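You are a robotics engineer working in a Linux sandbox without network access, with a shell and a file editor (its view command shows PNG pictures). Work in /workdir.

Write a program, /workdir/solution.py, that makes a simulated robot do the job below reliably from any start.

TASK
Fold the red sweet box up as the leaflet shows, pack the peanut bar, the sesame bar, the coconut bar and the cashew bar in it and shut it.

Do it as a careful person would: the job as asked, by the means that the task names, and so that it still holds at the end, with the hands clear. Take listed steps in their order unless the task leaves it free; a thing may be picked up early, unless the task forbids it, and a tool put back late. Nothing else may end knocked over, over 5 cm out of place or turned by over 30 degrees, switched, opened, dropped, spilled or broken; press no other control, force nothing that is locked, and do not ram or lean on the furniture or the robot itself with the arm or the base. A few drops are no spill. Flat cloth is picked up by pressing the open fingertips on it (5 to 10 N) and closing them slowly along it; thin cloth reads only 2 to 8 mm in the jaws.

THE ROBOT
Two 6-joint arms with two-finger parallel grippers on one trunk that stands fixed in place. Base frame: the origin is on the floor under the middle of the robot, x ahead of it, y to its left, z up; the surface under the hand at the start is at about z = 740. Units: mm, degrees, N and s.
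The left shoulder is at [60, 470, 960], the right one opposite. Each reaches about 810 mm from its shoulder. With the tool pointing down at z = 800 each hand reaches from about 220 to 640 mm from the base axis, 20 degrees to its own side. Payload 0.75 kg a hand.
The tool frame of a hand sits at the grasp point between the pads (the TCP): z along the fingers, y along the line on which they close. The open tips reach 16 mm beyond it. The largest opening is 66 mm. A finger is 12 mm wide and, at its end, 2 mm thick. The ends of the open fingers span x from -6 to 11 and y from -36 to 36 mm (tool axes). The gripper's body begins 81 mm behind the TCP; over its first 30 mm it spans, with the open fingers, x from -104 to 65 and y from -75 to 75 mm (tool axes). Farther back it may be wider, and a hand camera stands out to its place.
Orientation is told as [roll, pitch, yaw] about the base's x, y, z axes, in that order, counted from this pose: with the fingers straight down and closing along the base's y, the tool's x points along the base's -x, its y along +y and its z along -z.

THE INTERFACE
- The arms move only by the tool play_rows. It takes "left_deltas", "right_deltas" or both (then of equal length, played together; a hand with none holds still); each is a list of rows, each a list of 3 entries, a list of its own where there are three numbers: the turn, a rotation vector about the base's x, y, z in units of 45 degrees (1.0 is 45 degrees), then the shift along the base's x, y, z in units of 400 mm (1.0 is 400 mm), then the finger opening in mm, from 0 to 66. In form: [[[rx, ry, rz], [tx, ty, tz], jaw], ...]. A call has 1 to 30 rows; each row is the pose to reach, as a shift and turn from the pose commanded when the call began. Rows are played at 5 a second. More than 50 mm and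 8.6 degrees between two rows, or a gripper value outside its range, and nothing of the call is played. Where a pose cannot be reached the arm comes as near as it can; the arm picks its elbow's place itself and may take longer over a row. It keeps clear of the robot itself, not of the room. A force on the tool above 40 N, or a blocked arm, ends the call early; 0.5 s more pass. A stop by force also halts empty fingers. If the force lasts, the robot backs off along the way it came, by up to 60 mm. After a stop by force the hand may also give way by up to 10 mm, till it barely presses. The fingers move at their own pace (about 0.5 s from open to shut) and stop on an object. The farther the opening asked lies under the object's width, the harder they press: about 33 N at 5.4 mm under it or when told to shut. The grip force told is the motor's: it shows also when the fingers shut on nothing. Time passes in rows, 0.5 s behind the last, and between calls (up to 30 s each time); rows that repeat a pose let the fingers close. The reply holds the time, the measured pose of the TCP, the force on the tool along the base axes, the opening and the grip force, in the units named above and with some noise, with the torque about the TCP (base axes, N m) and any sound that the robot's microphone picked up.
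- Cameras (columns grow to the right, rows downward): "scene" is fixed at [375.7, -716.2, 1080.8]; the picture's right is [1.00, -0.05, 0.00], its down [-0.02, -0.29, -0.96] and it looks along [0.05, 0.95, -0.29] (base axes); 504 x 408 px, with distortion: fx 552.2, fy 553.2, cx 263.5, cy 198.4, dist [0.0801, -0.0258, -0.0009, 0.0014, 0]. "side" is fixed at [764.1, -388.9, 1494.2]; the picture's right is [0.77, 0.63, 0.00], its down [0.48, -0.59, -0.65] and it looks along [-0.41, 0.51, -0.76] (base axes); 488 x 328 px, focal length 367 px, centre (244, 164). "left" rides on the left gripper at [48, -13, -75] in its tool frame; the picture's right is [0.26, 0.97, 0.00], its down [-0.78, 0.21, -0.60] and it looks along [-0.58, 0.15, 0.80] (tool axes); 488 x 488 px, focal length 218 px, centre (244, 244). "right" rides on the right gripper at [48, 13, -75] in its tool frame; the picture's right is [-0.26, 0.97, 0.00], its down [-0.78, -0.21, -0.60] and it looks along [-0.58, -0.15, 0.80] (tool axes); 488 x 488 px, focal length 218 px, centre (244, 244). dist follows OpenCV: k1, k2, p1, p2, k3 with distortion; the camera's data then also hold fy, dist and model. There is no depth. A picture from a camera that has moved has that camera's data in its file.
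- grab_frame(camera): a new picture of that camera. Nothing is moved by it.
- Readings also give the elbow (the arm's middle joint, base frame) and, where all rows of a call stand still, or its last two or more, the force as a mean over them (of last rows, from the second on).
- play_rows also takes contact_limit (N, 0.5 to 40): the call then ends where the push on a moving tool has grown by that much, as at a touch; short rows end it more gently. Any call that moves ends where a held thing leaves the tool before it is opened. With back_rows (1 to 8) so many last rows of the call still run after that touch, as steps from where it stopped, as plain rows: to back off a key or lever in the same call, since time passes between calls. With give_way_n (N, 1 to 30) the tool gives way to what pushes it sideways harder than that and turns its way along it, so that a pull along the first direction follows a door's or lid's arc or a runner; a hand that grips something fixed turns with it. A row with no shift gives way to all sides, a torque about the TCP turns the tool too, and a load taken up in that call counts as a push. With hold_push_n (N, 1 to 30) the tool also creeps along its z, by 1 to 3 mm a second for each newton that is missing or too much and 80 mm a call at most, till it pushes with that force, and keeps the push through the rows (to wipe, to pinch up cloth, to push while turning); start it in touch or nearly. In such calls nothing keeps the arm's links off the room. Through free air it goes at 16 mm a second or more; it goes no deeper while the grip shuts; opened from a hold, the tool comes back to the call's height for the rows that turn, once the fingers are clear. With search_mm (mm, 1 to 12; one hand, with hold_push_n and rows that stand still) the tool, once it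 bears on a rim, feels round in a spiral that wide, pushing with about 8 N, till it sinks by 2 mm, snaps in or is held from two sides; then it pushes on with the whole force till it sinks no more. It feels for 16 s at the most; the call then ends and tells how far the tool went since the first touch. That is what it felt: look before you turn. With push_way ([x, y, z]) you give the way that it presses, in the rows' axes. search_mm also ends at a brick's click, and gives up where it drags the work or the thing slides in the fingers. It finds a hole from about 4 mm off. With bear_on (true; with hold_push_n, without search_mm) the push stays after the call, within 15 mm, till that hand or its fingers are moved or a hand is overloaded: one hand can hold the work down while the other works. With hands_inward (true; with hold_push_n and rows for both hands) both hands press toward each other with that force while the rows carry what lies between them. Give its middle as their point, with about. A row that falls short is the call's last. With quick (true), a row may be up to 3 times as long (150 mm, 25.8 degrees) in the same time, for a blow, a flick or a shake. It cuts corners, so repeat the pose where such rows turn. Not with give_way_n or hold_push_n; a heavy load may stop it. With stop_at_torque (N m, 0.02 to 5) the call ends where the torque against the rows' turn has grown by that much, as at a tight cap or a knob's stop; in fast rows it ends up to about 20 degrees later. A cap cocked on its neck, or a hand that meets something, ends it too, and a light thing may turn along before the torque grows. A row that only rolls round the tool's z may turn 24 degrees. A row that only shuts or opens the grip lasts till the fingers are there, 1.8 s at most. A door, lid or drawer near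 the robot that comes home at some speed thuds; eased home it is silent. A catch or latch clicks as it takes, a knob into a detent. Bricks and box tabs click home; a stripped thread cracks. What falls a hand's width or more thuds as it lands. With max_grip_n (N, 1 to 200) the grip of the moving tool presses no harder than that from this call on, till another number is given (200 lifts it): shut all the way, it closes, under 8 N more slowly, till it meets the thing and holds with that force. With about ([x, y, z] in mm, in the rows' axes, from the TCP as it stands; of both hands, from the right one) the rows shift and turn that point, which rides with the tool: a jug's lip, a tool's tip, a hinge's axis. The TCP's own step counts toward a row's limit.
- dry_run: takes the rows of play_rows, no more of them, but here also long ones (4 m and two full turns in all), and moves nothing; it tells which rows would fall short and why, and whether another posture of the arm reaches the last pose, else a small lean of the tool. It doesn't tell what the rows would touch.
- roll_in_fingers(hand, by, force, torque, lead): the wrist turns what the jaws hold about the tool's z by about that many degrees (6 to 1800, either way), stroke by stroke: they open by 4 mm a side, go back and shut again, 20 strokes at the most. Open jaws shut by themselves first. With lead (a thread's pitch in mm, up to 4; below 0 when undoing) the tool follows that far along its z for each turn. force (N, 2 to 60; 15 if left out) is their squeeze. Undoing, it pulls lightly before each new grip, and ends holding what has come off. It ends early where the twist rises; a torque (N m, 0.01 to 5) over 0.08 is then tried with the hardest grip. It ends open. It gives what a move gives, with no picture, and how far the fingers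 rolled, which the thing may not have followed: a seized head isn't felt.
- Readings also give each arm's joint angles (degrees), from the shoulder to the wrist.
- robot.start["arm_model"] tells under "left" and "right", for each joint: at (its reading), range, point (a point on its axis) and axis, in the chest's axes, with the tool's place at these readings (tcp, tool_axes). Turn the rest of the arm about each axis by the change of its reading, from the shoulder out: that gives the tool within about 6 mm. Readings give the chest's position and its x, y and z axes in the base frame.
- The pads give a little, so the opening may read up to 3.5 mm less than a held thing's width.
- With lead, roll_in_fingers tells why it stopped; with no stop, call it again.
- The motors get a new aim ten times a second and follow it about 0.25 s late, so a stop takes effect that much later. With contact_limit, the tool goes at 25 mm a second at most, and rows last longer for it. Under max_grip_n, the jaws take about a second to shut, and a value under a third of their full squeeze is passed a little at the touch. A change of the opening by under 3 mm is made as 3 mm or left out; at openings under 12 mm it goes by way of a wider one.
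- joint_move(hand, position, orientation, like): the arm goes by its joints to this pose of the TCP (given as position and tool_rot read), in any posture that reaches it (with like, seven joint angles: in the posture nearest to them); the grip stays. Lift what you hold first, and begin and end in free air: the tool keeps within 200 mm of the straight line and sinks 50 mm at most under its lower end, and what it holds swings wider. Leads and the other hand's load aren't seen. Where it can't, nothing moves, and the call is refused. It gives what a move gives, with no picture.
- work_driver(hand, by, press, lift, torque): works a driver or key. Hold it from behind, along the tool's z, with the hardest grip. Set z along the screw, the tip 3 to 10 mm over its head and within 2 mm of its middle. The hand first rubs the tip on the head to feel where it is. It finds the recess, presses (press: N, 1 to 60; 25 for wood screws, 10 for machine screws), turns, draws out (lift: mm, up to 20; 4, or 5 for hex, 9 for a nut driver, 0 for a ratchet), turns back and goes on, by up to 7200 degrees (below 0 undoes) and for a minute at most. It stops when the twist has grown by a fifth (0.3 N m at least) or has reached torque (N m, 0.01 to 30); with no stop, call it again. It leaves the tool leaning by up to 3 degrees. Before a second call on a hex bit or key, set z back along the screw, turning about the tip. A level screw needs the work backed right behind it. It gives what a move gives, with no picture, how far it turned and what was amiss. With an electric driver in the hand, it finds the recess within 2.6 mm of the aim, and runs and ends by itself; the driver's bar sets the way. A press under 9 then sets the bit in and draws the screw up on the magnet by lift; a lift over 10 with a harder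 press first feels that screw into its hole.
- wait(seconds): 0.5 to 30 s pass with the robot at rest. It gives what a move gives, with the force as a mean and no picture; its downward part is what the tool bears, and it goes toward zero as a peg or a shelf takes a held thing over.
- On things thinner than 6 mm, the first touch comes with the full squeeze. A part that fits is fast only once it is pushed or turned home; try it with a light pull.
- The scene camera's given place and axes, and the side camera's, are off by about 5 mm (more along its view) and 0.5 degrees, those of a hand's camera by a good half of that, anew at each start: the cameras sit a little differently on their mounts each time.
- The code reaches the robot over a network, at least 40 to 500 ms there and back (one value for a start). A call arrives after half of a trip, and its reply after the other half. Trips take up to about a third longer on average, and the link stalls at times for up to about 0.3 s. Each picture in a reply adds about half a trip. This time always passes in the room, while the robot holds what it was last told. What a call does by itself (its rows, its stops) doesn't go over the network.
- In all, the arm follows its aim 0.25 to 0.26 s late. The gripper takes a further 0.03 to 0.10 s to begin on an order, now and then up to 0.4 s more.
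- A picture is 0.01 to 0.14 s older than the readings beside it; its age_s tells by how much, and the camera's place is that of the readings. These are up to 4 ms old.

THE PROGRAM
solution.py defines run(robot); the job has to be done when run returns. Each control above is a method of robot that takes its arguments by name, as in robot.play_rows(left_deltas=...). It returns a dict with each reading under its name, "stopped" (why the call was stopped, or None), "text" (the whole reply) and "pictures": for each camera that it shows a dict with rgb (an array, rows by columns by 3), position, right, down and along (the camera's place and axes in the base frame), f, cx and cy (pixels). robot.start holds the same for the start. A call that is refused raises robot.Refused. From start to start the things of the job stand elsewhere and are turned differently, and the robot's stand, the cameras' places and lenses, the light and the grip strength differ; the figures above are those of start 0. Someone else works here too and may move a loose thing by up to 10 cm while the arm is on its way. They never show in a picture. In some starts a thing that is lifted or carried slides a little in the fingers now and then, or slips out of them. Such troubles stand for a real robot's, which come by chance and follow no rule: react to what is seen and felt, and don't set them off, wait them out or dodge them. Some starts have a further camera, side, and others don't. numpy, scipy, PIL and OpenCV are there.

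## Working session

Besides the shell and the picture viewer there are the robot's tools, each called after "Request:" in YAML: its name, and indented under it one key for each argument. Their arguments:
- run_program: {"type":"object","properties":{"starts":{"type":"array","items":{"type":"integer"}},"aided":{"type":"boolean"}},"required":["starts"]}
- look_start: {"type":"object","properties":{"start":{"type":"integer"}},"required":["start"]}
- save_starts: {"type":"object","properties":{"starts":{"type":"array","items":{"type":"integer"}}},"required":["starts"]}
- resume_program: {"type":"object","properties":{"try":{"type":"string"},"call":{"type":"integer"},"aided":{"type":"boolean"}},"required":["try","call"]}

Start 0 reads:
time_s: 0.0
left_position: [338.5, 245.1, 1047.3]
left_tool_rot: [0.5, 0.6, 0.0]
left_force: [0.3, 0.3, 0.4]
left_torque: [0.02, -0.03, -0.03]
left_finger_gap: 66.1
left_gripper_force: 0.1
left_joint angles: [38.9, 0.3, 0.0, 92.1, 0.1, 88.4, 38.8]
left_elbow: [106.9, 432.0, 1260.2]
right_position: [345.3, -68.6, 977.9]
right_tool_rot: [-0.9, 0.6, 0.3]
right_force: [0.4, -0.2, 0.9]
right_torque: [0.02, -0.02, -0.01]
right_finger_gap: 66.1
right_gripper_force: 0.1
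right_joint angles: [54.6, 28.7, 0.0, 64.5, 0.0, 87.8, 54.3]
right_elbow: [174.1, -310.0, 1195.2]
chest position: [0.0, -0.0, 960.0]
chest axes: [[1.0, 0.0004, 0.0], [-0.0004, 1.0, 0.0], [0.0, 0.0, 1.0]]
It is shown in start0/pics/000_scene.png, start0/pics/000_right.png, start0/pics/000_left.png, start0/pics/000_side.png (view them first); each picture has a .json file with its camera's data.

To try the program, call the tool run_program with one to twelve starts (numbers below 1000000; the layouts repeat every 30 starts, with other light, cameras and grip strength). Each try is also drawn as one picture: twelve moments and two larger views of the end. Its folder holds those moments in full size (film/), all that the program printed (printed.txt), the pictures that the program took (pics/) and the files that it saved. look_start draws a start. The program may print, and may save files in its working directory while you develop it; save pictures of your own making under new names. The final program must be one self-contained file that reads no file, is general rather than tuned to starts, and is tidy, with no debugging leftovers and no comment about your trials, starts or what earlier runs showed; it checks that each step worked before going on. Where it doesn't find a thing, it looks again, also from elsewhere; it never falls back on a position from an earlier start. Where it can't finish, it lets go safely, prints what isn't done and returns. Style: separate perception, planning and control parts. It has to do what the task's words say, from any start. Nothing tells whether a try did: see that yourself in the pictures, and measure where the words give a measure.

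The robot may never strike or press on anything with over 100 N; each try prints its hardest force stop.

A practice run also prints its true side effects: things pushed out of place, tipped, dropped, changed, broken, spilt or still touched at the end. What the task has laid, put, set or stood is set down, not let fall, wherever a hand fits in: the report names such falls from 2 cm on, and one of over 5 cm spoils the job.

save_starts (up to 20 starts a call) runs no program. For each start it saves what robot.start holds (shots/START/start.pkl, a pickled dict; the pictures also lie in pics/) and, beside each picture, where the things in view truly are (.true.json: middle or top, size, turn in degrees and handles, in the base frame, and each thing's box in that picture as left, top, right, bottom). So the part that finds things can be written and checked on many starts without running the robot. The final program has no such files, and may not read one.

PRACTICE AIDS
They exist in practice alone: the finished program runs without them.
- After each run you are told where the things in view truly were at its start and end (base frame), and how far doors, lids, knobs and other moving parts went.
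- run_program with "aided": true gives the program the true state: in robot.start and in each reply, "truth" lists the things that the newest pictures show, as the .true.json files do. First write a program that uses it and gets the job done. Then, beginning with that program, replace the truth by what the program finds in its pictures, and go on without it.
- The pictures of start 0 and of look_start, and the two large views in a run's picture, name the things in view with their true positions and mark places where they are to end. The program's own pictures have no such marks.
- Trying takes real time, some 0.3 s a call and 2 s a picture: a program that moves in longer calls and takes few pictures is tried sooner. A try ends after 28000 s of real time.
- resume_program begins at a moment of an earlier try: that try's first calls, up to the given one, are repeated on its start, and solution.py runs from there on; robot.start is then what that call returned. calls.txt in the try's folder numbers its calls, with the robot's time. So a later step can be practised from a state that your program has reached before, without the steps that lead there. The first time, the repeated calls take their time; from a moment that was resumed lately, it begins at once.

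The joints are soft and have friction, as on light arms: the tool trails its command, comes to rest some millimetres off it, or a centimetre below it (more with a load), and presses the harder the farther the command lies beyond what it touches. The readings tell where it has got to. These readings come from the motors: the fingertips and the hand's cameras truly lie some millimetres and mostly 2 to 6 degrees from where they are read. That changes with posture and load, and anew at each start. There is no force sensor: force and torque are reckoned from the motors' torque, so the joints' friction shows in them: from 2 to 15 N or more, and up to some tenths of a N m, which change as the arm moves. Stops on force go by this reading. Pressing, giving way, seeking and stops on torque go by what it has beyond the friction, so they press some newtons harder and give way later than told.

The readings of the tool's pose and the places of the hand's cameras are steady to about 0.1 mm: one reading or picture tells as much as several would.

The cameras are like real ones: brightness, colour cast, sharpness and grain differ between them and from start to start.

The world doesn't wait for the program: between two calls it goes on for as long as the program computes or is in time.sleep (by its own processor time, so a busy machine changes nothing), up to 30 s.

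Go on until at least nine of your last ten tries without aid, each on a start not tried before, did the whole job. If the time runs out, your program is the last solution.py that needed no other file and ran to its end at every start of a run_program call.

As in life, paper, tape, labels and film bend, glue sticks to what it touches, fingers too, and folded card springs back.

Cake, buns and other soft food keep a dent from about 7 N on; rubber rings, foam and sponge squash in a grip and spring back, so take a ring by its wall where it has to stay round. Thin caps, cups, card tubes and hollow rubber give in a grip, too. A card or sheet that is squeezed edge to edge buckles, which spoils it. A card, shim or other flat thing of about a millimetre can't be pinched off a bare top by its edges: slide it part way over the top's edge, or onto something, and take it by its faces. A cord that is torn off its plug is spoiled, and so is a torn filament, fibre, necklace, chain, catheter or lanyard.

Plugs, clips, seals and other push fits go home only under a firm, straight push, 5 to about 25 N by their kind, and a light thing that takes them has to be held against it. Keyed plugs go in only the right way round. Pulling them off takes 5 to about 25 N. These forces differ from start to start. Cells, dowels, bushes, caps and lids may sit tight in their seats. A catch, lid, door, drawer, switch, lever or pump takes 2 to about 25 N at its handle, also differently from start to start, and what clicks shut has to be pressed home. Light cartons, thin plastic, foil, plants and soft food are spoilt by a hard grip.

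```bash
cd /workdir; ls -laR . | head -60; for f in start0/pics/*.json; do echo $f; cat $f; echo; done; nproc; free -g; python3 -V; pip list 2>/dev/null
```

```text
.:
total 16
drwxr-xr-x  4 agent agent 4096 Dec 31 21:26 .
drwxr-xr-x 22 root  root  4096 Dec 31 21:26 ..
drwxr-xr-x  2 agent agent 4096 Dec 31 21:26 pics
drwxr-xr-x  3 agent agent 4096 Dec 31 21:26 start0

./pics:
total 8
drwxr-xr-x 2 agent agent 4096 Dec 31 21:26 .
drwxr-xr-x 4 agent agent 4096 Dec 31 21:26 ..

./start0:
total 12
drwxr-xr-x 3 agent agent 4096 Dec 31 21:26 .
drwxr-xr-x 4 agent agent 4096 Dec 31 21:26 ..
drwxr-xr-x 2 agent agent 4096 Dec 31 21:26 pics

./start0/pics:
total 1208
drwxr-xr-x 2 agent agent   4096 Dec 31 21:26 .
drwxr-xr-x 3 agent agent   4096 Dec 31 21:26 ..
-rw-r--r-- 1 agent agent    192 Jan  1  1970 000_left.json
-rw-r--r-- 1 agent agent 338829 Jan  1  1970 000_left.png
-rw-r--r-- 1 agent agent    196 Jan  1  1970 000_right.json
-rw-r--r-- 1 agent agent 293546 Jan  1  1970 000_right.png
-rw-r--r-- 1 agent agent    276 Jan  1  1970 000_scene.json
-rw-r--r-- 1 agent agent 283321 Jan  1  1970 000_scene.png
-rw-r--r-- 1 agent agent    195 Jan  1  1970 000_side.json
-rw-r--r-- 1 agent agent 290113 Jan  1  1970 000_side.png
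start0/pics/000_left.json
{"position": [291.3, 230.7, 1121.7], "right": [-0.2556, 0.9667, 0.0112], "down": [0.7823, 0.2, 0.5898], "along": [0.568, 0.1596, -0.8074], "f": 217.5, "cx": 244.0, "cy": 244.0, "age_s": 0.112}
start0/pics/000_right.json
{"position": [297.6, -54.5, 1052.8], "right": [0.2513, 0.9678, -0.0162], "down": [0.783, -0.1935, 0.5913], "along": [0.569, -0.1613, -0.8063], "f": 217.5, "cx": 244.0, "cy": 244.0, "age_s": 0.123}
start0/pics/000_scene.json
{"position": [375.7, -716.2, 1080.8], "right": [0.9985, -0.0542, 0.0], "down": [-0.0159, -0.2927, -0.9561], "along": [0.0518, 0.9547, -0.2931], "f": 552.2, "cx": 263.5, "cy": 198.4, "fy": 553.2, "dist": [0.0801, -0.0258, -0.0009, 0.0014, 0], "model": "radial", "age_s": 0.111}
start0/pics/000_side.json
{"position": [764.1, -388.9, 1494.2], "right": [0.7741, 0.6331, 0.0], "down": [0.4795, -0.5863, -0.653], "along": [-0.4134, 0.5055, -0.7574], "f": 367.3, "cx": 244.0, "cy": 164.0, "age_s": 0.092}
2
               total        used        free      shared  buff/cache   available
Mem:               3           0           3           0           0           3
Swap:              0           0           0
Python 3.13.15
```

View /workdir/start0/pics/000_scene.png

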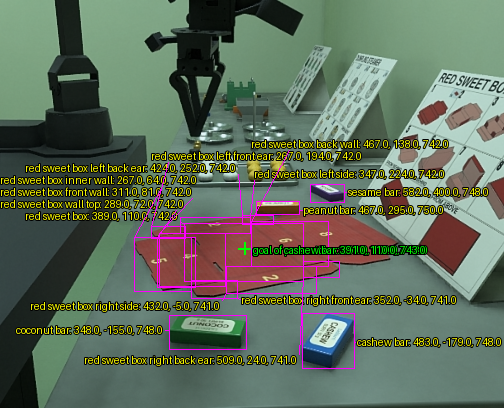

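View /workdir/start0/pics/000_right.png

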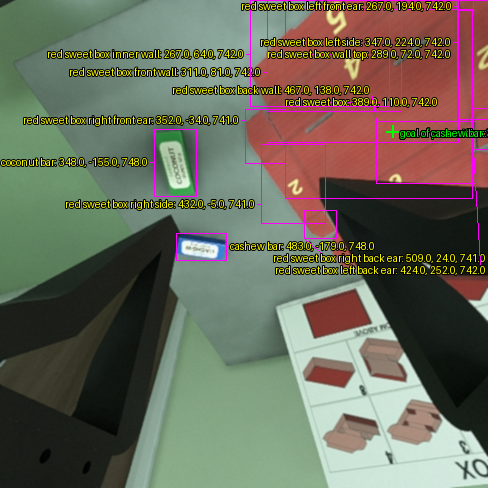

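View /workdir/start0/pics/000_left.png

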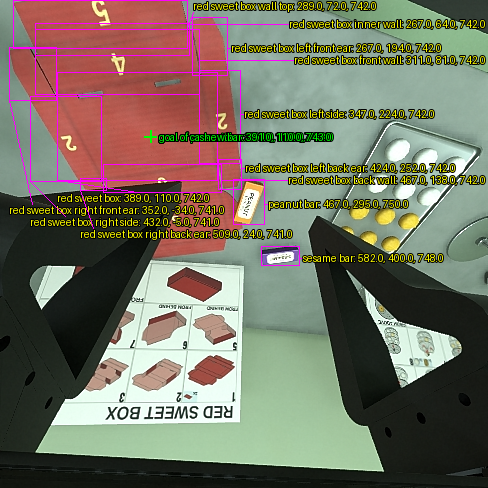

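View /workdir/start0/pics/000_side.png

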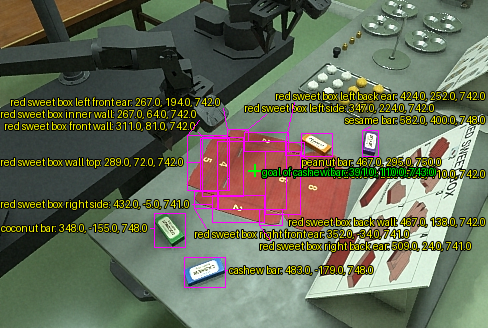

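Request:
save_starts:
  starts: [0,1,2,3,4,5,6,7,8,9,10,11,12,13,14,15,16,17,18,19]

```text
shots/0: start.pkl, pics/000_scene.true.json, pics/000_right.true.json, pics/000_left.true.json, pics/000_side.true.json
shots/1: start.pkl, pics/000_scene.true.json, pics/000_right.true.json, pics/000_left.true.json, pics/000_side.true.json
shots/2: start.pkl, pics/000_scene.true.json, pics/000_right.true.json, pics/000_left.true.json, pics/000_side.true.json
shots/3: start.pkl, pics/000_scene.true.json, pics/000_right.true.json, pics/000_left.true.json, pics/000_side.true.json
shots/4: start.pkl, pics/000_scene.true.json, pics/000_right.true.json, pics/000_left.true.json, pics/000_side.true.json
shots/5: start.pkl, pics/000_scene.true.json, pics/000_right.true.json, pics/000_left.true.json, pics/000_side.true.json
shots/6: start.pkl, pics/000_scene.true.json, pics/000_right.true.json, pics/000_left.true.json, pics/000_side.true.json
shots/7: start.pkl, pics/000_scene.true.json, pics/000_right.true.json, pics/000_left.true.json, pics/000_side.true.json
shots/8: start.pkl, pics/000_scene.true.json, pics/000_right.true.json, pics/000_left.true.json, pics/000_side.true.json
shots/9: start.pkl, pics/000_scene.true.json, pics/000_right.true.json, pics/000_left.true.json, pics/000_side.true.json
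shots/10: start.pkl, pics/000_scene.true.json, pics/000_right.true.json, pics/000_left.true.json, pics/000_side.true.json
shots/11: start.pkl, pics/000_scene.true.json, pics/000_right.true.json, pics/000_left.true.json, pics/000_side.true.json
shots/12: start.pkl, pics/000_scene.true.json, pics/000_right.true.json, pics/000_left.true.json, pics/000_side.true.json
shots/13: start.pkl, pics/000_scene.true.json, pics/000_right.true.json, pics/000_left.true.json, pics/000_side.true.json
shots/14: start.pkl, pics/000_scene.true.json, pics/000_right.true.json, pics/000_left.true.json, pics/000_side.true.json
shots/15: start.pkl, pics/000_scene.true.json, pics/000_right.true.json, pics/000_left.true.json, pics/000_side.true.json
shots/16: start.pkl, pics/000_scene.true.json, pics/000_right.true.json, pics/000_left.true.json, pics/000_side.true.json
shots/17: start.pkl, pics/000_scene.true.json, pics/000_right.true.json, pics/000_left.true.json, pics/000_side.true.json
shots/18: start.pkl, pics/000_scene.true.json, pics/000_right.true.json, pics/000_left.true.json, pics/000_side.true.json
shots/19: start.pkl, pics/000_scene.true.json, pics/000_right.true.json, pics/000_left.true.json, pics/000_side.true.json
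```

```bash
cd /workdir; ls -R shots | head -40; cat shots/0/pics/*scene*.true.json; python3 -c "
import pickle
d=pickle.load(open('shots/0/start.pkl','rb'))
for k,v in d.items():
    if k!='pictures': print(k,':',v)
print(d['pictures'].keys())
"
```

```text
shots:
0
1
10
11
12
13
14
15
16
17
18
19
2
3
4
5
6
7
8
9

shots/0:
pics
start.pkl

shots/0/pics:
000_left.json
000_left.png
000_left.true.json
000_right.json
000_right.png
000_right.true.json
000_scene.json
000_scene.png
000_scene.true.json
000_side.json
000_side.png
000_side.true.json

{"time_s": 0.0, "things": [{"name": "red sweet box", "centre": [389.0, 110.0, 742.0], "size": [203.0, 125.0, 3.0], "yaw": -70.0, "tilt": 0, "foot_top_z": [740.0, 743.0], "box": [184, 223, 303, 281]}, {"name": "peanut bar", "centre": [467.0, 295.0, 750.0], "size": [82.0, 34.0, 17.0], "yaw": -4.0, "tilt": 3, "foot_top_z": [740.0, 761.0], "box": [256, 201, 299, 214]}, {"name": "red sweet box inside", "top": [391.0, 110.0, 743.0], "size": [176.0, 88.0], "yaw": -70.0}, {"name": "sesame bar", "centre": [582.0, 400.0, 748.0], "size": [82.0, 34.0, 17.0], "yaw": -69.0, "tilt": 0, "foot_top_z": [740.0, 757.0], "box": [310, 184, 344, 202]}, {"name": "coconut bar", "centre": [348.0, -155.0, 748.0], "size": [82.0, 34.0, 17.0], "yaw": 168.0, "tilt": 0, "foot_top_z": [740.0, 757.0], "box": [169, 315, 246, 349]}, {"name": "cashew bar", "centre": [483.0, -179.0, 748.0], "size": [82.0, 34.0, 17.0], "yaw": -119.0, "tilt": 0, "foot_top_z": [740.0, 757.0], "box": [302, 313, 354, 368]}, {"name": "red sweet box right front ear", "centre": [352.0, -34.0, 741.0], "handles": [[332.0, -37.0, 741.0]], "moves": "turns", "axis": [-0.35, 0.94, 0.0], "pivot": [377.0, -26.0, 741.0], "now": 0.0, "shut_open": [90.0, 0.0], "box": [191, 280, 237, 298]}, {"name": "red sweet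 box right side", "centre": [432.0, -5.0, 741.0], "moves": "turns", "axis": [-0.94, -0.35, 0.0], "pivot": [425.0, 14.0, 741.0], "now": 0.0, "shut_open": [90.0, 0.0], "box": [226, 266, 316, 293]}, {"name": "red sweet box wall top", "centre": [289.0, 72.0, 742.0], "moves": "turns", "axis": [-0.35, 0.94, 0.0], "pivot": [292.0, 73.0, 742.0], "now": 0.0, "shut_open": [90.0, 0.0], "box": [157, 237, 195, 287]}, {"name": "red sweet box front wall", "centre": [311.0, 81.0, 742.0], "moves": "turns", "axis": [-0.35, 0.94, 0.0], "pivot": [331.0, 88.0, 742.0], "now": -0.0, "shut_open": [90.0, 0.0], "box": [159, 233, 225, 286]}, {"name": "red sweet box inner wall", "centre": [267.0, 64.0, 742.0], "handles": [[256.0, 60.0, 742.0]], "moves": "turns", "axis": [-0.35, 0.94, 0.0], "pivot": [286.0, 71.0, 742.0], "now": 0.0, "shut_open": [90.0, 0.0], "box": [134, 237, 191, 291]}, {"name": "red sweet box right back ear", "centre": [509.0, 24.0, 741.0], "handles": [[524.0, 34.0, 741.0]], "moves": "turns", "axis": [0.35, -0.94, 0.0], "pivot": [488.0, 15.0, 741.0], "now": 0.0, "shut_open": [90.0, 0.0], "box": [303, 261, 339, 277]}, {"name": "red sweet box left side", "centre": [347.0, 224.0, 742.0], "moves": "turns", "axis": [0.94, 0.35, 0.0], "pivot": [354.0, 205.0, 742.0], "now": -0.0, "shut_open": [90.0, 0.0], "box": [180, 217, 250, 233]}, {"name": "red sweet box left back ear", "centre": [424.0, 252.0, 742.0], "handles": [[443.0, 251.0, 742.0]], "moves": "turns", "axis": [0.35, -0.94, 0.0], "pivot": [402.0, 245.0, 742.0], "now": 0.0, "shut_open": [90.0, 0.0], "box": [242, 215, 273, 224]}, {"name": "red sweet box left front ear", "centre": [267.0, 194.0, 742.0], "handles": [[252.0, 180.0, 742.0]], "moves": "turns", "axis": [-0.35, 0.94, 0.0], "pivot": [291.0, 204.0, 742.0], "now": -0.0, "shut_open":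 [90.0, 0.0], "box": [151, 226, 185, 238]}, {"name": "red sweet box back wall", "centre": [467.0, 138.0, 742.0], "moves": "turns", "axis": [0.35, -0.94, 0.0], "pivot": [448.0, 131.0, 742.0], "now": 0.0, "shut_open": [90.0, 0.0], "box": [251, 221, 328, 266]}]}stopped : None
text : time_s: 0.0
left_position: [338.5, 245.1, 1047.3]
left_tool_rot: [0.5, 0.6, 0.0]
left_force: [0.3, 0.3, 0.4]
left_torque: [0.02, -0.03, -0.03]
left_finger_gap: 66.1
left_gripper_force: 0.1
left_joint angles: [38.9, 0.3, 0.0, 92.1, 0.1, 88.4, 38.8]
left_elbow: [106.9, 432.0, 1260.2]
right_position: [345.3, -68.6, 977.9]
right_tool_rot: [-0.9, 0.6, 0.3]
right_force: [0.4, -0.2, 0.9]
right_torque: [0.02, -0.02, -0.01]
right_finger_gap: 66.1
right_gripper_force: 0.1
right_joint angles: [54.6, 28.7, 0.0, 64.5, 0.0, 87.8, 54.3]
right_elbow: [174.1, -310.0, 1195.2]
chest position: [0.0, -0.0, 960.0]
chest axes: [[1.0, 0.0004, 0.0], [-0.0004, 1.0, 0.0], [0.0, 0.0, 1.0]]
time_s : 0.0
left_position : [338.5, 245.1, 1047.3]
left_tool_rot : [0.5, 0.6, 0.0]
left_force : [0.3, 0.3, 0.4]
left_torque : [0.02, -0.03, -0.03]
left_finger_gap : 66.1
left_gripper_force : 0.1
left_joint angles : [38.9, 0.3, 0.0, 92.1, 0.1, 88.4, 38.8]
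left_elbow : [106.9, 432.0, 1260.2]
right_position : [345.3, -68.6, 977.9]
right_tool_rot : [-0.9, 0.6, 0.3]
right_force : [0.4, -0.2, 0.9]
right_torque : [0.02, -0.02, -0.01]
right_finger_gap : 66.1
right_gripper_force : 0.1
right_joint angles : [54.6, 28.7, 0.0, 64.5, 0.0, 87.8, 54.3]
right_elbow : [174.1, -310.0, 1195.2]
chest position : [0.0, -0.0, 960.0]
chest axes : [[1.0, 0.0004, 0.0], [-0.0004, 1.0, 0.0], [0.0, 0.0, 1.0]]
arm_model : {'left': {'at': [38.92, 0.29, 0.0, 92.12, 0.05, 88.37, 38.83], 'range': [[-175.0, 175.0], [-104.0, 70.0], [0.0, 0.0], [2.0, 178.0], [-175.0, 175.0], [-105.0, 126.0], [-175.0, 175.0]], 'point': [[60.0, 470.0, -48.0], [60.0, 470.0, 0.0], [60.0, 470.0, 0.0], [107.5, 431.6, 299.7], [263.0, 306.1, 291.3], [340.7, 243.3, 287.0], [339.5, 244.1, 182.3]], 'axis': [[0.0, 0.0, -1.0], [0.6283, 0.778, 0.0], [0.0, 0.0, 0.0], [0.6283, 0.778, 0.0], [-0.7773, 0.6277, 0.0422], [0.6283, 0.778, -0.0009], [0.0113, -0.0079, 0.9999]], 'slides': [False, False, False, False, False, False, False], 'tcp': [338.5, 244.9, 87.3], 'tool_axes': [[-0.9999, 0.0008, 0.0105], [0.0008, 1.0, 0.0079], [-0.0105, 0.0079, -0.9999]]}, 'right': {'at': [54.6, 28.71, 0.0, 64.5, 0.0, 87.84, 54.3], 'range': [[-175.0, 175.0], [-104.0, 70.0], [0.0, 0.0], [2.0, 178.0], [-175.0, 175.0], [-105.0, 126.0], [-175.0, 175.0]], 'point': [[60.0, -470.0, -48.1], [60.0, -470.0, 0.0], [60.0, -470.0, 0.0], [173.7, -310.0, 234.5], [289.4, -147.2, 223.3], [347.3, -65.8, 217.7], [346.2, -67.4, 113.0]], 'axis': [[0.0, 0.0, 1.0], [-0.8151, 0.5793, 0.0], [0.0, 0.0, 0.0], [-0.8151, 0.5793, 0.0], [0.5784, 0.8138, -0.056], [-0.8151, 0.5793, 0.0], [-0.0106, -0.015, -0.9998]], 'slides': [False, False, False, False, False, False, False], 'tcp': [345.2, -68.8, 18.0], 'tool_axes': [[-0.9999, -0.0044, 0.0099],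 [-0.0045, 0.9999, -0.0149], [-0.0098, -0.015, -0.9998]]}}
dict_keys(['scene', 'right', 'left', 'side'])
```

Request:
save_starts:
  starts: [20,21,22,23,24,25,26,27,28,29,30,31,32,33,34,35,36,37,38,39]

```text
shots/20: start.pkl, pics/000_scene.true.json, pics/000_right.true.json, pics/000_left.true.json, pics/000_side.true.json
shots/21: start.pkl, pics/000_scene.true.json, pics/000_right.true.json, pics/000_left.true.json, pics/000_side.true.json
shots/22: start.pkl, pics/000_scene.true.json, pics/000_right.true.json, pics/000_left.true.json, pics/000_side.true.json
shots/23: start.pkl, pics/000_scene.true.json, pics/000_right.true.json, pics/000_left.true.json, pics/000_side.true.json
shots/24: start.pkl, pics/000_scene.true.json, pics/000_right.true.json, pics/000_left.true.json, pics/000_side.true.json
shots/25: start.pkl, pics/000_scene.true.json, pics/000_right.true.json, pics/000_left.true.json, pics/000_side.true.json
shots/26: start.pkl, pics/000_scene.true.json, pics/000_right.true.json, pics/000_left.true.json, pics/000_side.true.json
shots/27: start.pkl, pics/000_scene.true.json, pics/000_right.true.json, pics/000_left.true.json, pics/000_side.true.json
shots/28: start.pkl, pics/000_scene.true.json, pics/000_right.true.json, pics/000_left.true.json, pics/000_side.true.json
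shots/29: start.pkl, pics/000_scene.true.json, pics/000_right.true.json, pics/000_left.true.json, pics/000_side.true.json
shots/30: start.pkl, pics/000_scene.true.json, pics/000_right.true.json, pics/000_left.true.json, pics/000_side.true.json
shots/31: start.pkl, pics/000_scene.true.json, pics/000_right.true.json, pics/000_left.true.json, pics/000_side.true.json
shots/32: start.pkl, pics/000_scene.true.json, pics/000_right.true.json, pics/000_left.true.json, pics/000_side.true.json
shots/33: start.pkl, pics/000_scene.true.json, pics/000_right.true.json, pics/000_left.true.json, pics/000_side.true.json
shots/34: start.pkl, pics/000_scene.true.json, pics/000_right.true.json, pics/000_left.true.json, pics/000_side.true.json
shots/35: start.pkl, pics/000_scene.true.json, pics/000_right.true.json, pics/000_left.true.json, pics/000_side.true.json
shots/36: start.pkl, pics/000_scene.true.json, pics/000_right.true.json, pics/000_left.true.json, pics/000_side.true.json
shots/37: start.pkl, pics/000_scene.true.json, pics/000_right.true.json, pics/000_left.true.json, pics/000_side.true.json
shots/38: start.pkl, pics/000_scene.true.json, pics/000_right.true.json, pics/000_left.true.json, pics/000_side.true.json
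shots/39: start.pkl, pics/000_scene.true.json, pics/000_right.true.json, pics/000_left.true.json, pics/000_side.true.json
```

```bash
cd /workdir; mkdir -p tmp; cat > mont.py <<'E'
import sys, numpy as np
from PIL import Image, ImageDraw
def mont(files, out, cols=3, scale=1.0, crop=None, labels=None):
    ims=[]
    for i,f in enumerate(files):
        im=Image.open(f).convert('RGB') if isinstance(f,str) else Image.fromarray(f)
        if crop: im=im.crop(crop)
        if scale!=1: im=im.resize((int(im.width*scale),int(im.height*scale)),Image.LANCZOS)
        d=ImageDraw.Draw(im); d.text((3,3),labels[i] if labels else (f[-28:] if isinstance(f,str) else str(i)),fill=(255,255,0))
        ims.append(im)
    w=max(i.width for i in ims); h=max(i.height for i in ims)
    rows=(len(ims)+cols-1)//cols
    M=Image.new('RGB',(w*cols,h*rows))
    for i,im in enumerate(ims): M.paste(im,((i%cols)*w,(i//cols)*h))
    M.save(out)
if __name__=='__main__':
    mont(sys.argv[4:],sys.argv[1],int(sys.argv[2]),float(sys.argv[3]))
E
python3 mont.py tmp/a.png 2 1.8 shots/0/pics/000_{left,right,scene,side}.png
python3 mont.py tmp/b.png 4 1 shots/{1,2,3,4,5,6,7,8,9,10,11,12}/pics/000_scene.png
python3 - <<'E'
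import json,glob
for s in range(20):
    T={}
    cams=[]
    for f in glob.glob(f'/workdir/shots/{s}/pics/*.true.json'):
        cams.append(f.split('_')[-1][:-10])
        for t in json.load(open(f))['things']: T[t['name']]=t
    b=T['red sweet box']
    print(s,b['centre'],b['size'],b['yaw'],T.get('red sweet box inside',{}).get('size'),'side' in cams, [(n[:4],t['centre'],t['size'],t['yaw'],t['tilt']) for n,t in T.items() if n.endswith('bar')], len(T))
E
```

```text
0 [389.0, 110.0, 742.0] [203.0, 125.0, 3.0] -70.0 [176.0, 88.0] True [('pean', [467.0, 295.0, 750.0], [82.0, 34.0, 17.0], -4.0, 3), ('sesa', [582.0, 400.0, 748.0], [82.0, 34.0, 17.0], -69.0, 0), ('coco', [348.0, -155.0, 748.0], [82.0, 34.0, 17.0], 168.0, 0), ('cash', [483.0, -179.0, 748.0], [82.0, 34.0, 17.0], -119.0, 0)] 16
1 [365.0, 93.0, 741.0] [203.0, 125.0, 3.0] -101.0 [176.0, 88.0] True [('pean', [340.0, 356.0, 748.0], [82.0, 34.0, 17.0], 173.0, 0), ('sesa', [462.0, 325.0, 748.0], [82.0, 34.0, 17.0], -95.0, 0), ('coco', [343.0, -159.0, 748.0], [82.0, 34.0, 17.0], -91.0, 0), ('cash', [431.0, -179.0, 748.0], [82.0, 34.0, 17.0], -107.0, 0)] 16
2 [380.0, -21.0, 741.0] [203.0, 125.0, 3.0] -91.0 [176.0, 88.0] True [('pean', [338.0, 253.0, 748.0], [82.0, 34.0, 17.0], -105.0, 0), ('sesa', [489.0, 209.0, 748.0], [82.0, 34.0, 17.0], 85.0, 0), ('coco', [281.0, -263.0, 748.0], [82.0, 34.0, 17.0], 62.0, 0), ('cash', [376.0, -287.0, 748.0], [82.0, 34.0, 17.0], 52.0, 0)] 16
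3 [359.0, 85.0, 741.0] [203.0, 125.0, 3.0] -92.0 [176.0, 88.0] True [('pean', [429.0, 305.0, 748.0], [82.0, 34.0, 17.0], -80.0, 0), ('sesa', [528.0, 328.0, 748.0], [82.0, 34.0, 17.0], 161.0, 0), ('coco', [351.0, -112.0, 748.0], [82.0, 34.0, 17.0], 160.0, 0), ('cash', [455.0, -186.0, 748.0], [82.0, 34.0, 17.0], 124.0, 0)] 16
4 [355.0, 31.0, 742.0] [203.0, 125.0, 3.0] -52.0 [176.0, 88.0] True [('pean', [275.0, 224.0, 748.0], [82.0, 34.0, 17.0], -10.0, 0), ('sesa', [330.0, 362.0, 748.0], [82.0, 34.0, 17.0], -143.0, 0), ('coco', [242.0, -190.0, 748.0], [82.0, 34.0, 17.0], 16.0, 0), ('cash', [519.0, -247.0, 748.0], [82.0, 34.0, 17.0], -169.0, 0)] 16
5 [342.0, 26.0, 741.0] [203.0, 125.0, 3.0] -118.0 [176.0, 88.0] True [('pean', [287.0, 240.0, 748.0], [82.0, 34.0, 17.0], -145.0, 0), ('sesa', [533.0, 224.0, 748.0], [82.0, 34.0, 17.0], 130.0, 0), ('coco', [378.0, -285.0, 748.0], [82.0, 34.0, 17.0], -30.0, 0), ('cash', [479.0, -199.0, 748.0], [82.0, 34.0, 17.0], -173.0, 0)] 16
6 [346.0, 89.0, 742.0] [203.0, 125.0, 3.0] -118.0 [176.0, 88.0] True [('pean', [360.0, 399.0, 748.0], [82.0, 34.0, 17.0], 79.0, 0), ('sesa', [237.0, 364.0, 748.0], [82.0, 34.0, 17.0], 91.0, 0), ('coco', [307.0, -167.0, 748.0], [82.0, 34.0, 17.0], 125.0, 0), ('cash', [420.0, -109.0, 751.0], [82.0, 34.0, 17.0], 132.0, 7)] 16
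7 [363.0, 121.0, 742.0] [203.0, 125.0, 3.0] -109.0 [176.0, 88.0] True [('pean', [457.0, 369.0, 748.0], [82.0, 34.0, 17.0], 82.0, 0), ('sesa', [279.0, 307.0, 748.0], [82.0, 34.0, 17.0], -139.0, 0), ('coco', [277.0, -192.0, 748.0], [82.0, 34.0, 17.0], -19.0, 0), ('cash', [454.0, -88.0, 748.0], [82.0, 34.0, 17.0], -159.0, 0)] 15
8 [413.0, 86.0, 742.0] [203.0, 125.0, 3.0] -157.0 [176.0, 88.0] True [('pean', [277.0, 374.0, 748.0], [82.0, 34.0, 17.0], -94.0, 0), ('sesa', [458.0, 350.0, 748.0], [82.0, 34.0, 17.0], 40.0, 0), ('coco', [417.0, -222.0, 748.0], [82.0, 34.0, 17.0], 44.0, 0), ('cash', [270.0, -119.0, 748.0], [82.0, 34.0, 17.0], -73.0, 0)] 15
9 [366.0, 148.0, 741.0] [203.0, 125.0, 3.0] -127.0 [176.0, 88.0] True [('pean', [487.0, 382.0, 748.0], [82.0, 34.0, 17.0], 98.0, 0), ('sesa', [329.0, 418.0, 748.0], [82.0, 34.0, 17.0], -82.0, 0), ('coco', [301.0, -80.0, 748.0], [82.0, 34.0, 17.0], 129.0, 0), ('cash', [527.0, -116.0, 748.0], [82.0, 34.0, 17.0], 160.0, 0)] 14
10 [439.0, -52.0, 742.0] [203.0, 125.0, 3.0] 24.0 [176.0, 88.0] True [('pean', [255.0, 286.0, 748.0], [82.0, 34.0, 17.0], -76.0, 0), ('sesa', [358.0, 290.0, 748.0], [82.0, 34.0, 17.0], -111.0, 0), ('coco', [302.0, -238.0, 748.0], [82.0, 34.0, 17.0], -32.0, 0), ('cash', [592.0, -231.0, 748.0], [82.0, 34.0, 17.0], -11.0, 0)] 16
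11 [350.0, 56.0, 741.0] [203.0, 125.0, 3.0] -112.0 [176.0, 88.0] True [('pean', [228.0, 425.0, 748.0], [82.0, 34.0, 17.0], -170.0, 0), ('sesa', [326.0, 358.0, 748.0], [82.0, 34.0, 17.0], 84.0, 0), ('coco', [252.0, -176.0, 748.0], [82.0, 34.0, 17.0], 35.0, 0), ('cash', [499.0, -181.0, 748.0], [82.0, 34.0, 17.0], 161.0, 0)] 16
12 [353.0, 50.0, 741.0] [203.0, 125.0, 3.0] -106.0 [176.0, 88.0] True [('pean', [467.0, 269.0, 748.0], [82.0, 34.0, 17.0], -23.0, 0), ('sesa', [563.0, 250.0, 748.0], [82.0, 34.0, 17.0], 79.0, 0), ('coco', [259.0, -171.0, 748.0], [82.0, 34.0, 17.0], -124.0, 0), ('cash', [601.0, -224.0, 748.0], [82.0, 34.0, 17.0], -32.0, 0)] 16
13 [322.0, 28.0, 741.0] [203.0, 125.0, 3.0] -119.0 [176.0, 88.0] True [('pean', [273.0, 272.0, 748.0], [82.0, 34.0, 17.0], -132.0, 0), ('sesa', [438.0, 254.0, 748.0], [82.0, 34.0, 17.0], 137.0, 0), ('coco', [405.0, -243.0, 748.0], [82.0, 34.0, 17.0], 150.0, 0), ('cash', [490.0, -216.0, 748.0], [82.0, 34.0, 17.0], -82.0, 0)] 16
14 [292.0, -32.0, 741.0] [203.0, 125.0, 3.0] -82.0 [176.0, 88.0] True [('pean', [351.0, 216.0, 748.0], [82.0, 34.0, 17.0], 150.0, 0), ('sesa', [505.0, 207.0, 748.0], [82.0, 34.0, 17.0], 44.0, 0), ('coco', [395.0, -333.0, 748.0], [82.0, 34.0, 17.0], -15.0, 0), ('cash', [296.0, -227.0, 748.0], [82.0, 34.0, 17.0], -158.0, 0)] 16
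15 [316.0, 74.0, 742.0] [203.0, 125.0, 3.0] -78.0 [176.0, 88.0] True [('pean', [336.0, 349.0, 748.0], [82.0, 34.0, 17.0], -173.0, 0), ('sesa', [290.0, 230.0, 750.0], [82.0, 34.0, 17.0], 8.0, 5), ('coco', [233.0, -205.0, 748.0], [82.0, 34.0, 17.0], -91.0, 0), ('cash', [518.0, -223.0, 748.0], [82.0, 34.0, 17.0], 142.0, 0)] 16
16 [354.0, 118.0, 741.0] [203.0, 125.0, 3.0] -117.0 [176.0, 88.0] True [('pean', [350.0, 354.0, 748.0], [82.0, 34.0, 17.0], -126.0, 0), ('sesa', [484.0, 291.0, 748.0], [82.0, 34.0, 17.0], -177.0, 0), ('coco', [344.0, -213.0, 748.0], [82.0, 34.0, 17.0], 170.0, 0), ('cash', [346.0, -130.0, 748.0], [82.0, 34.0, 17.0], -176.0, 0)] 15
17 [400.0, -85.0, 742.0] [203.0, 125.0, 3.0] -66.0 [176.0, 88.0] True [('pean', [541.0, 119.0, 751.0], [82.0, 34.0, 17.0], -174.0, 3), ('sesa', [338.0, 170.0, 748.0], [82.0, 34.0, 17.0], -6.0, 0), ('coco', [338.0, -301.0, 748.0], [82.0, 34.0, 17.0], 26.0, 0), ('cash', [452.0, -342.0, 748.0], [82.0, 34.0, 17.0], -92.0, 0)] 16
18 [378.0, 71.0, 742.0] [203.0, 125.0, 3.0] -105.0 [176.0, 88.0] True [('pean', [356.0, 250.0, 750.0], [82.0, 34.0, 17.0], 42.0, 2), ('sesa', [327.0, 336.0, 748.0], [82.0, 34.0, 17.0], -171.0, 0), ('coco', [567.0, -181.0, 748.0], [82.0, 34.0, 17.0], 64.0, 0), ('cash', [423.0, -250.0, 748.0], [82.0, 34.0, 17.0], 42.0, 0)] 16
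19 [346.0, 94.0, 741.0] [203.0, 125.0, 3.0] -103.0 [176.0, 88.0] True [('pean', [307.0, 366.0, 748.0], [82.0, 34.0, 17.0], -149.0, 0), ('sesa', [524.0, 387.0, 748.0], [82.0, 34.0, 17.0], 27.0, 0), ('coco', [266.0, -166.0, 748.0], [82.0, 34.0, 17.0], 133.0, 0), ('cash', [385.0, -153.0, 748.0], [82.0, 34.0, 17.0], -150.0, 0)] 16
```

View /workdir/tmp/a.png

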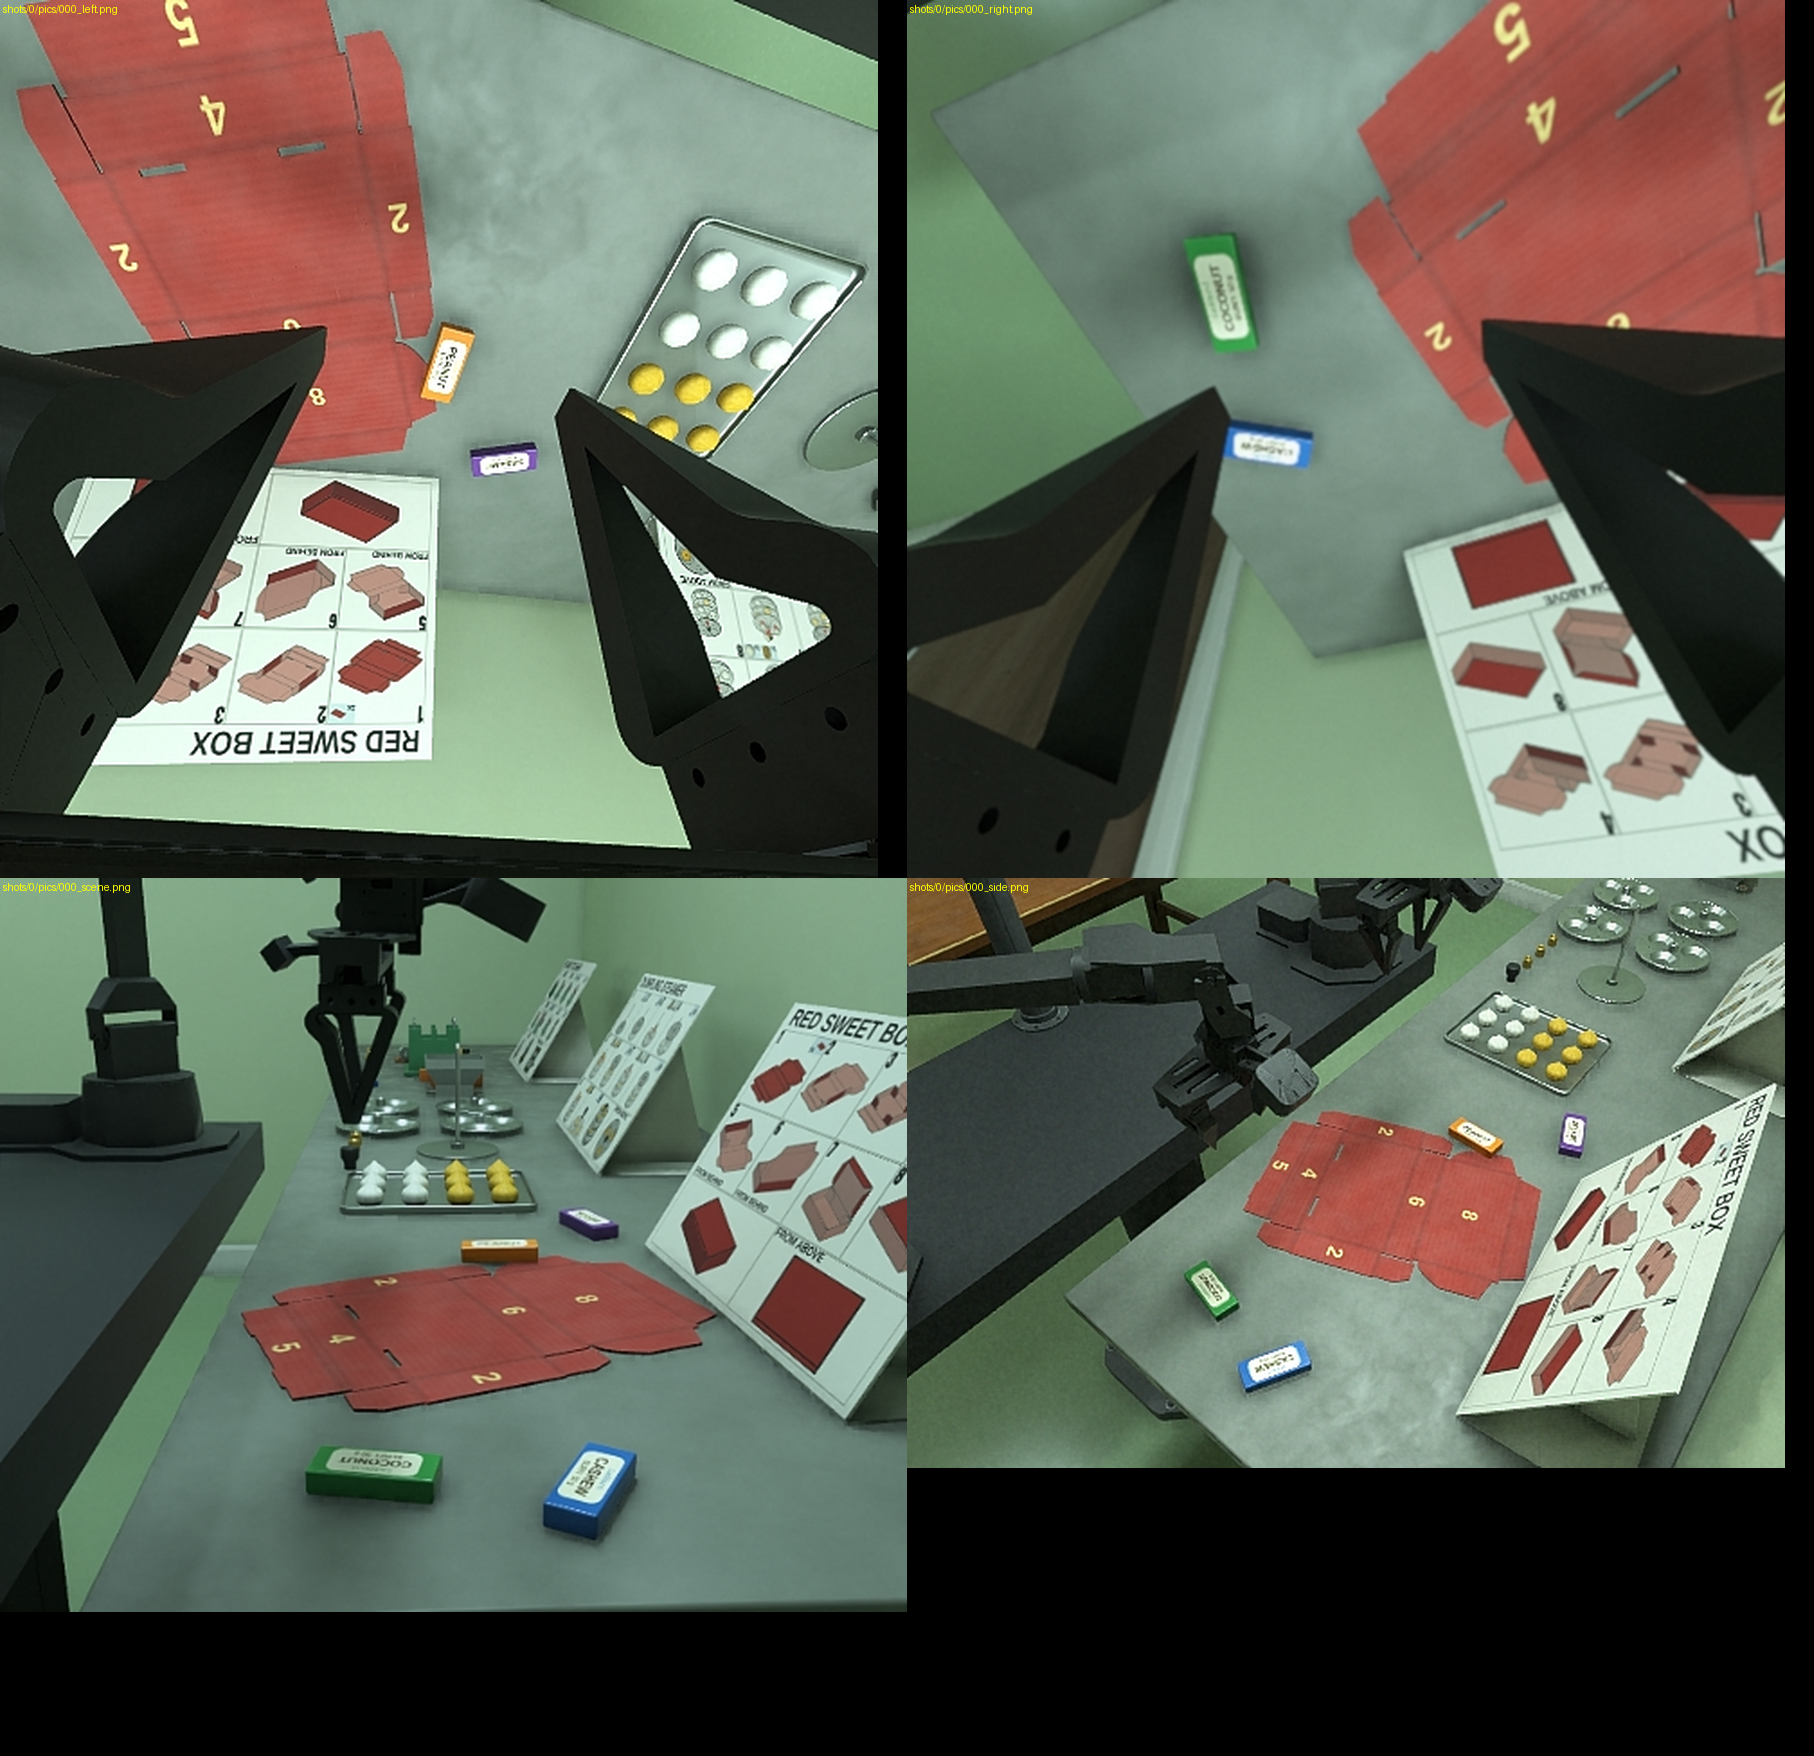

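View /workdir/tmp/b.png

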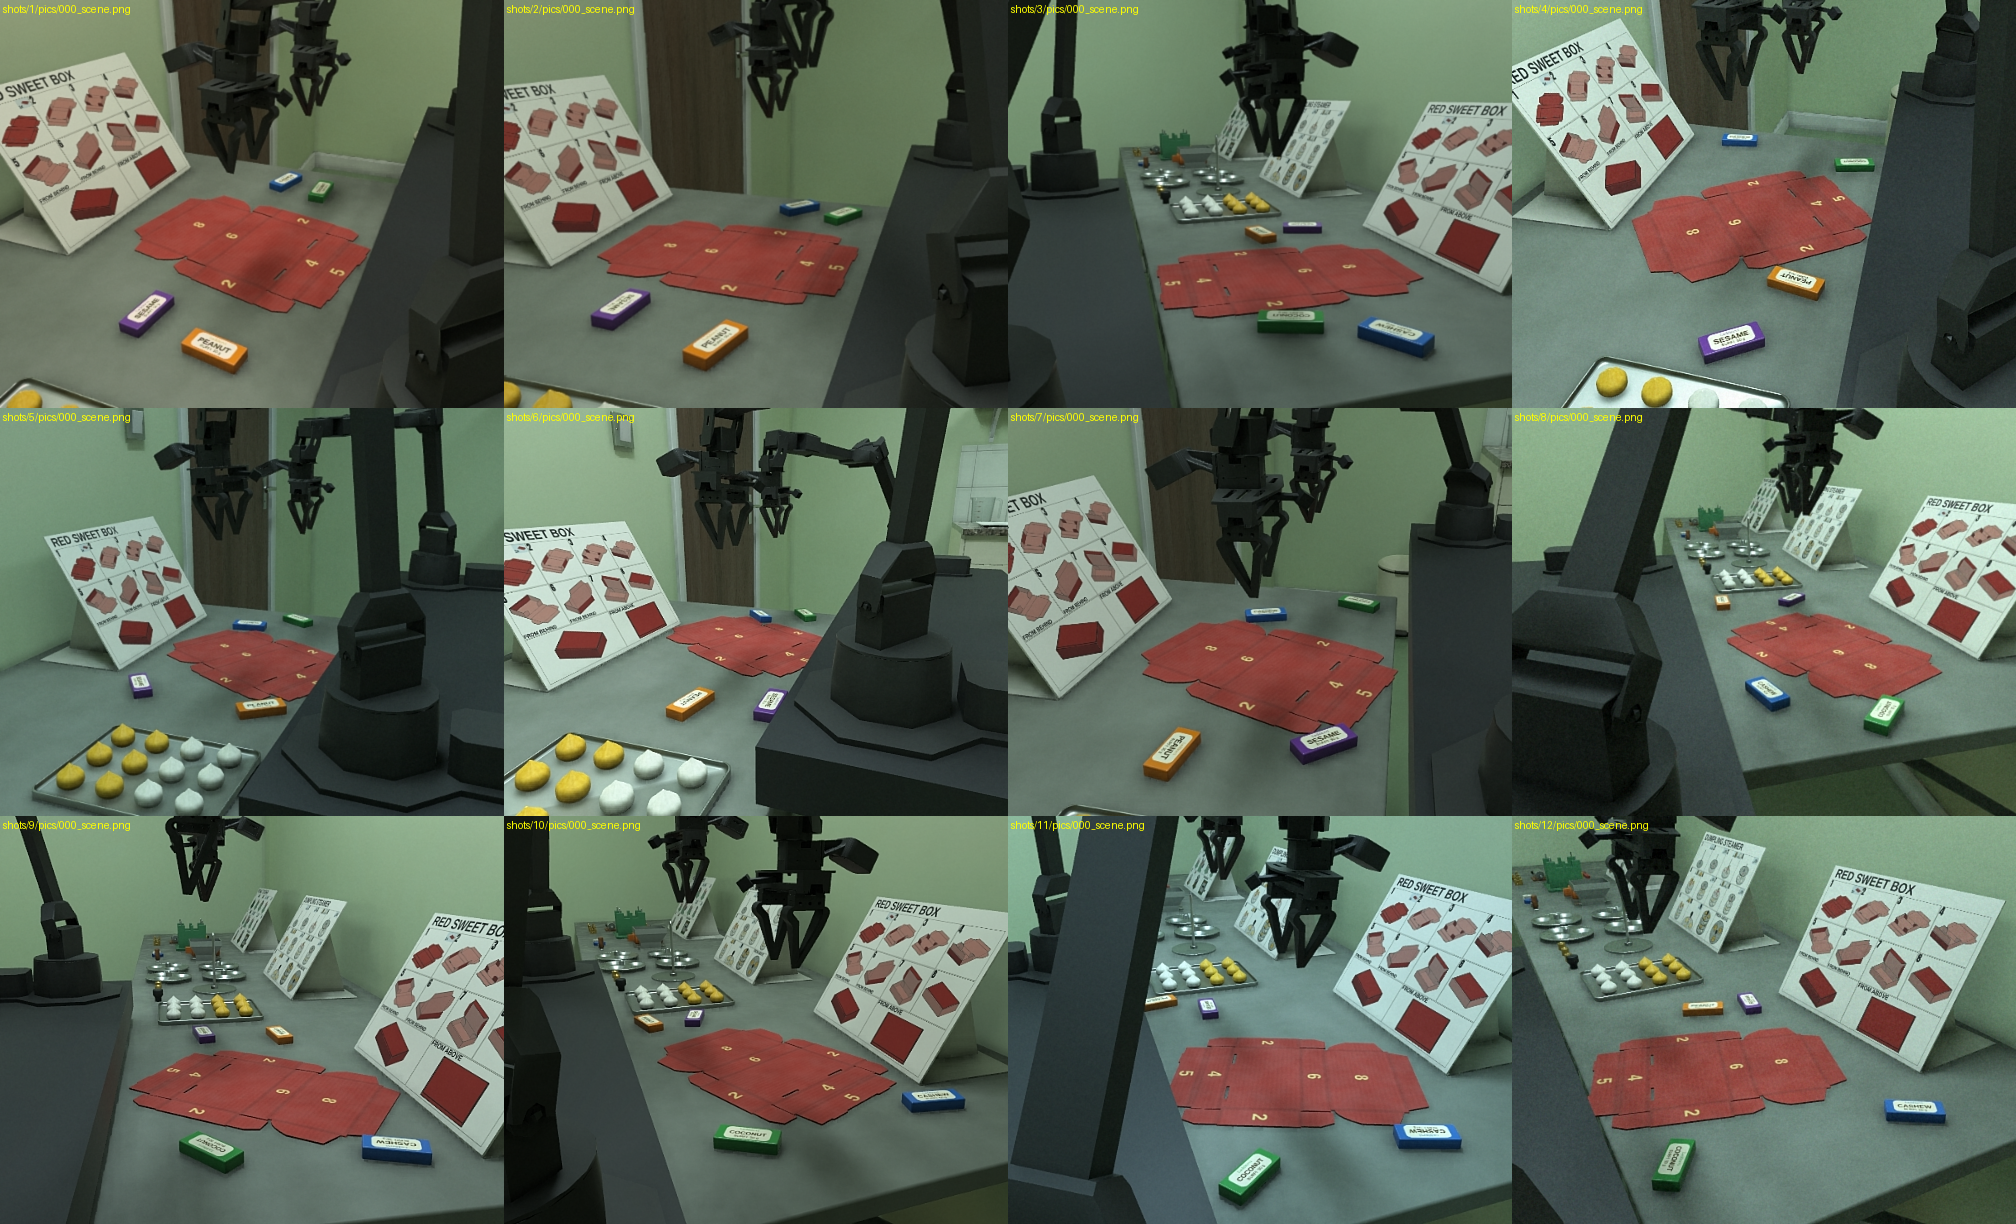

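```bash
cd /workdir; python3 - <<'E'
import json,glob,numpy as np
names=set()
for s in range(40):
    T={}
    cams=[]
    for f in glob.glob(f'/workdir/shots/{s}/pics/*.true.json'):
        cams.append(f.split('_')[-1][:-10])
        for t in json.load(open(f))['things']: T[t['name']]=t
    names|=set(T)
    b=T['red sweet box']
    d=np.array(T['red sweet box back wall']['centre'])-b['centre']
    print(s,b['centre'],b['yaw'],round(np.degrees(np.arctan2(d[1],d[0]))),'side' in cams, [(n[:2],t['centre'][:2],t['tilt']) for n,t in T.items() if n.endswith('bar')] if s>19 and s<30 else '')
print(names)
E
```

```text
0 [389.0, 110.0, 742.0] -70.0 20 True 
1 [365.0, 93.0, 741.0] -101.0 -11 True 
2 [380.0, -21.0, 741.0] -91.0 -2 True 
3 [359.0, 85.0, 741.0] -92.0 -3 True 
4 [355.0, 31.0, 742.0] -52.0 38 True 
5 [342.0, 26.0, 741.0] -118.0 -29 True 
6 [346.0, 89.0, 742.0] -118.0 -28 True 
7 [363.0, 121.0, 742.0] -109.0 -18 True 
8 [413.0, 86.0, 742.0] -157.0 -67 True Traceback (most recent call last):
  File "<stdin>", line 11, in <module>
KeyError: 'red sweet box back wall'
```

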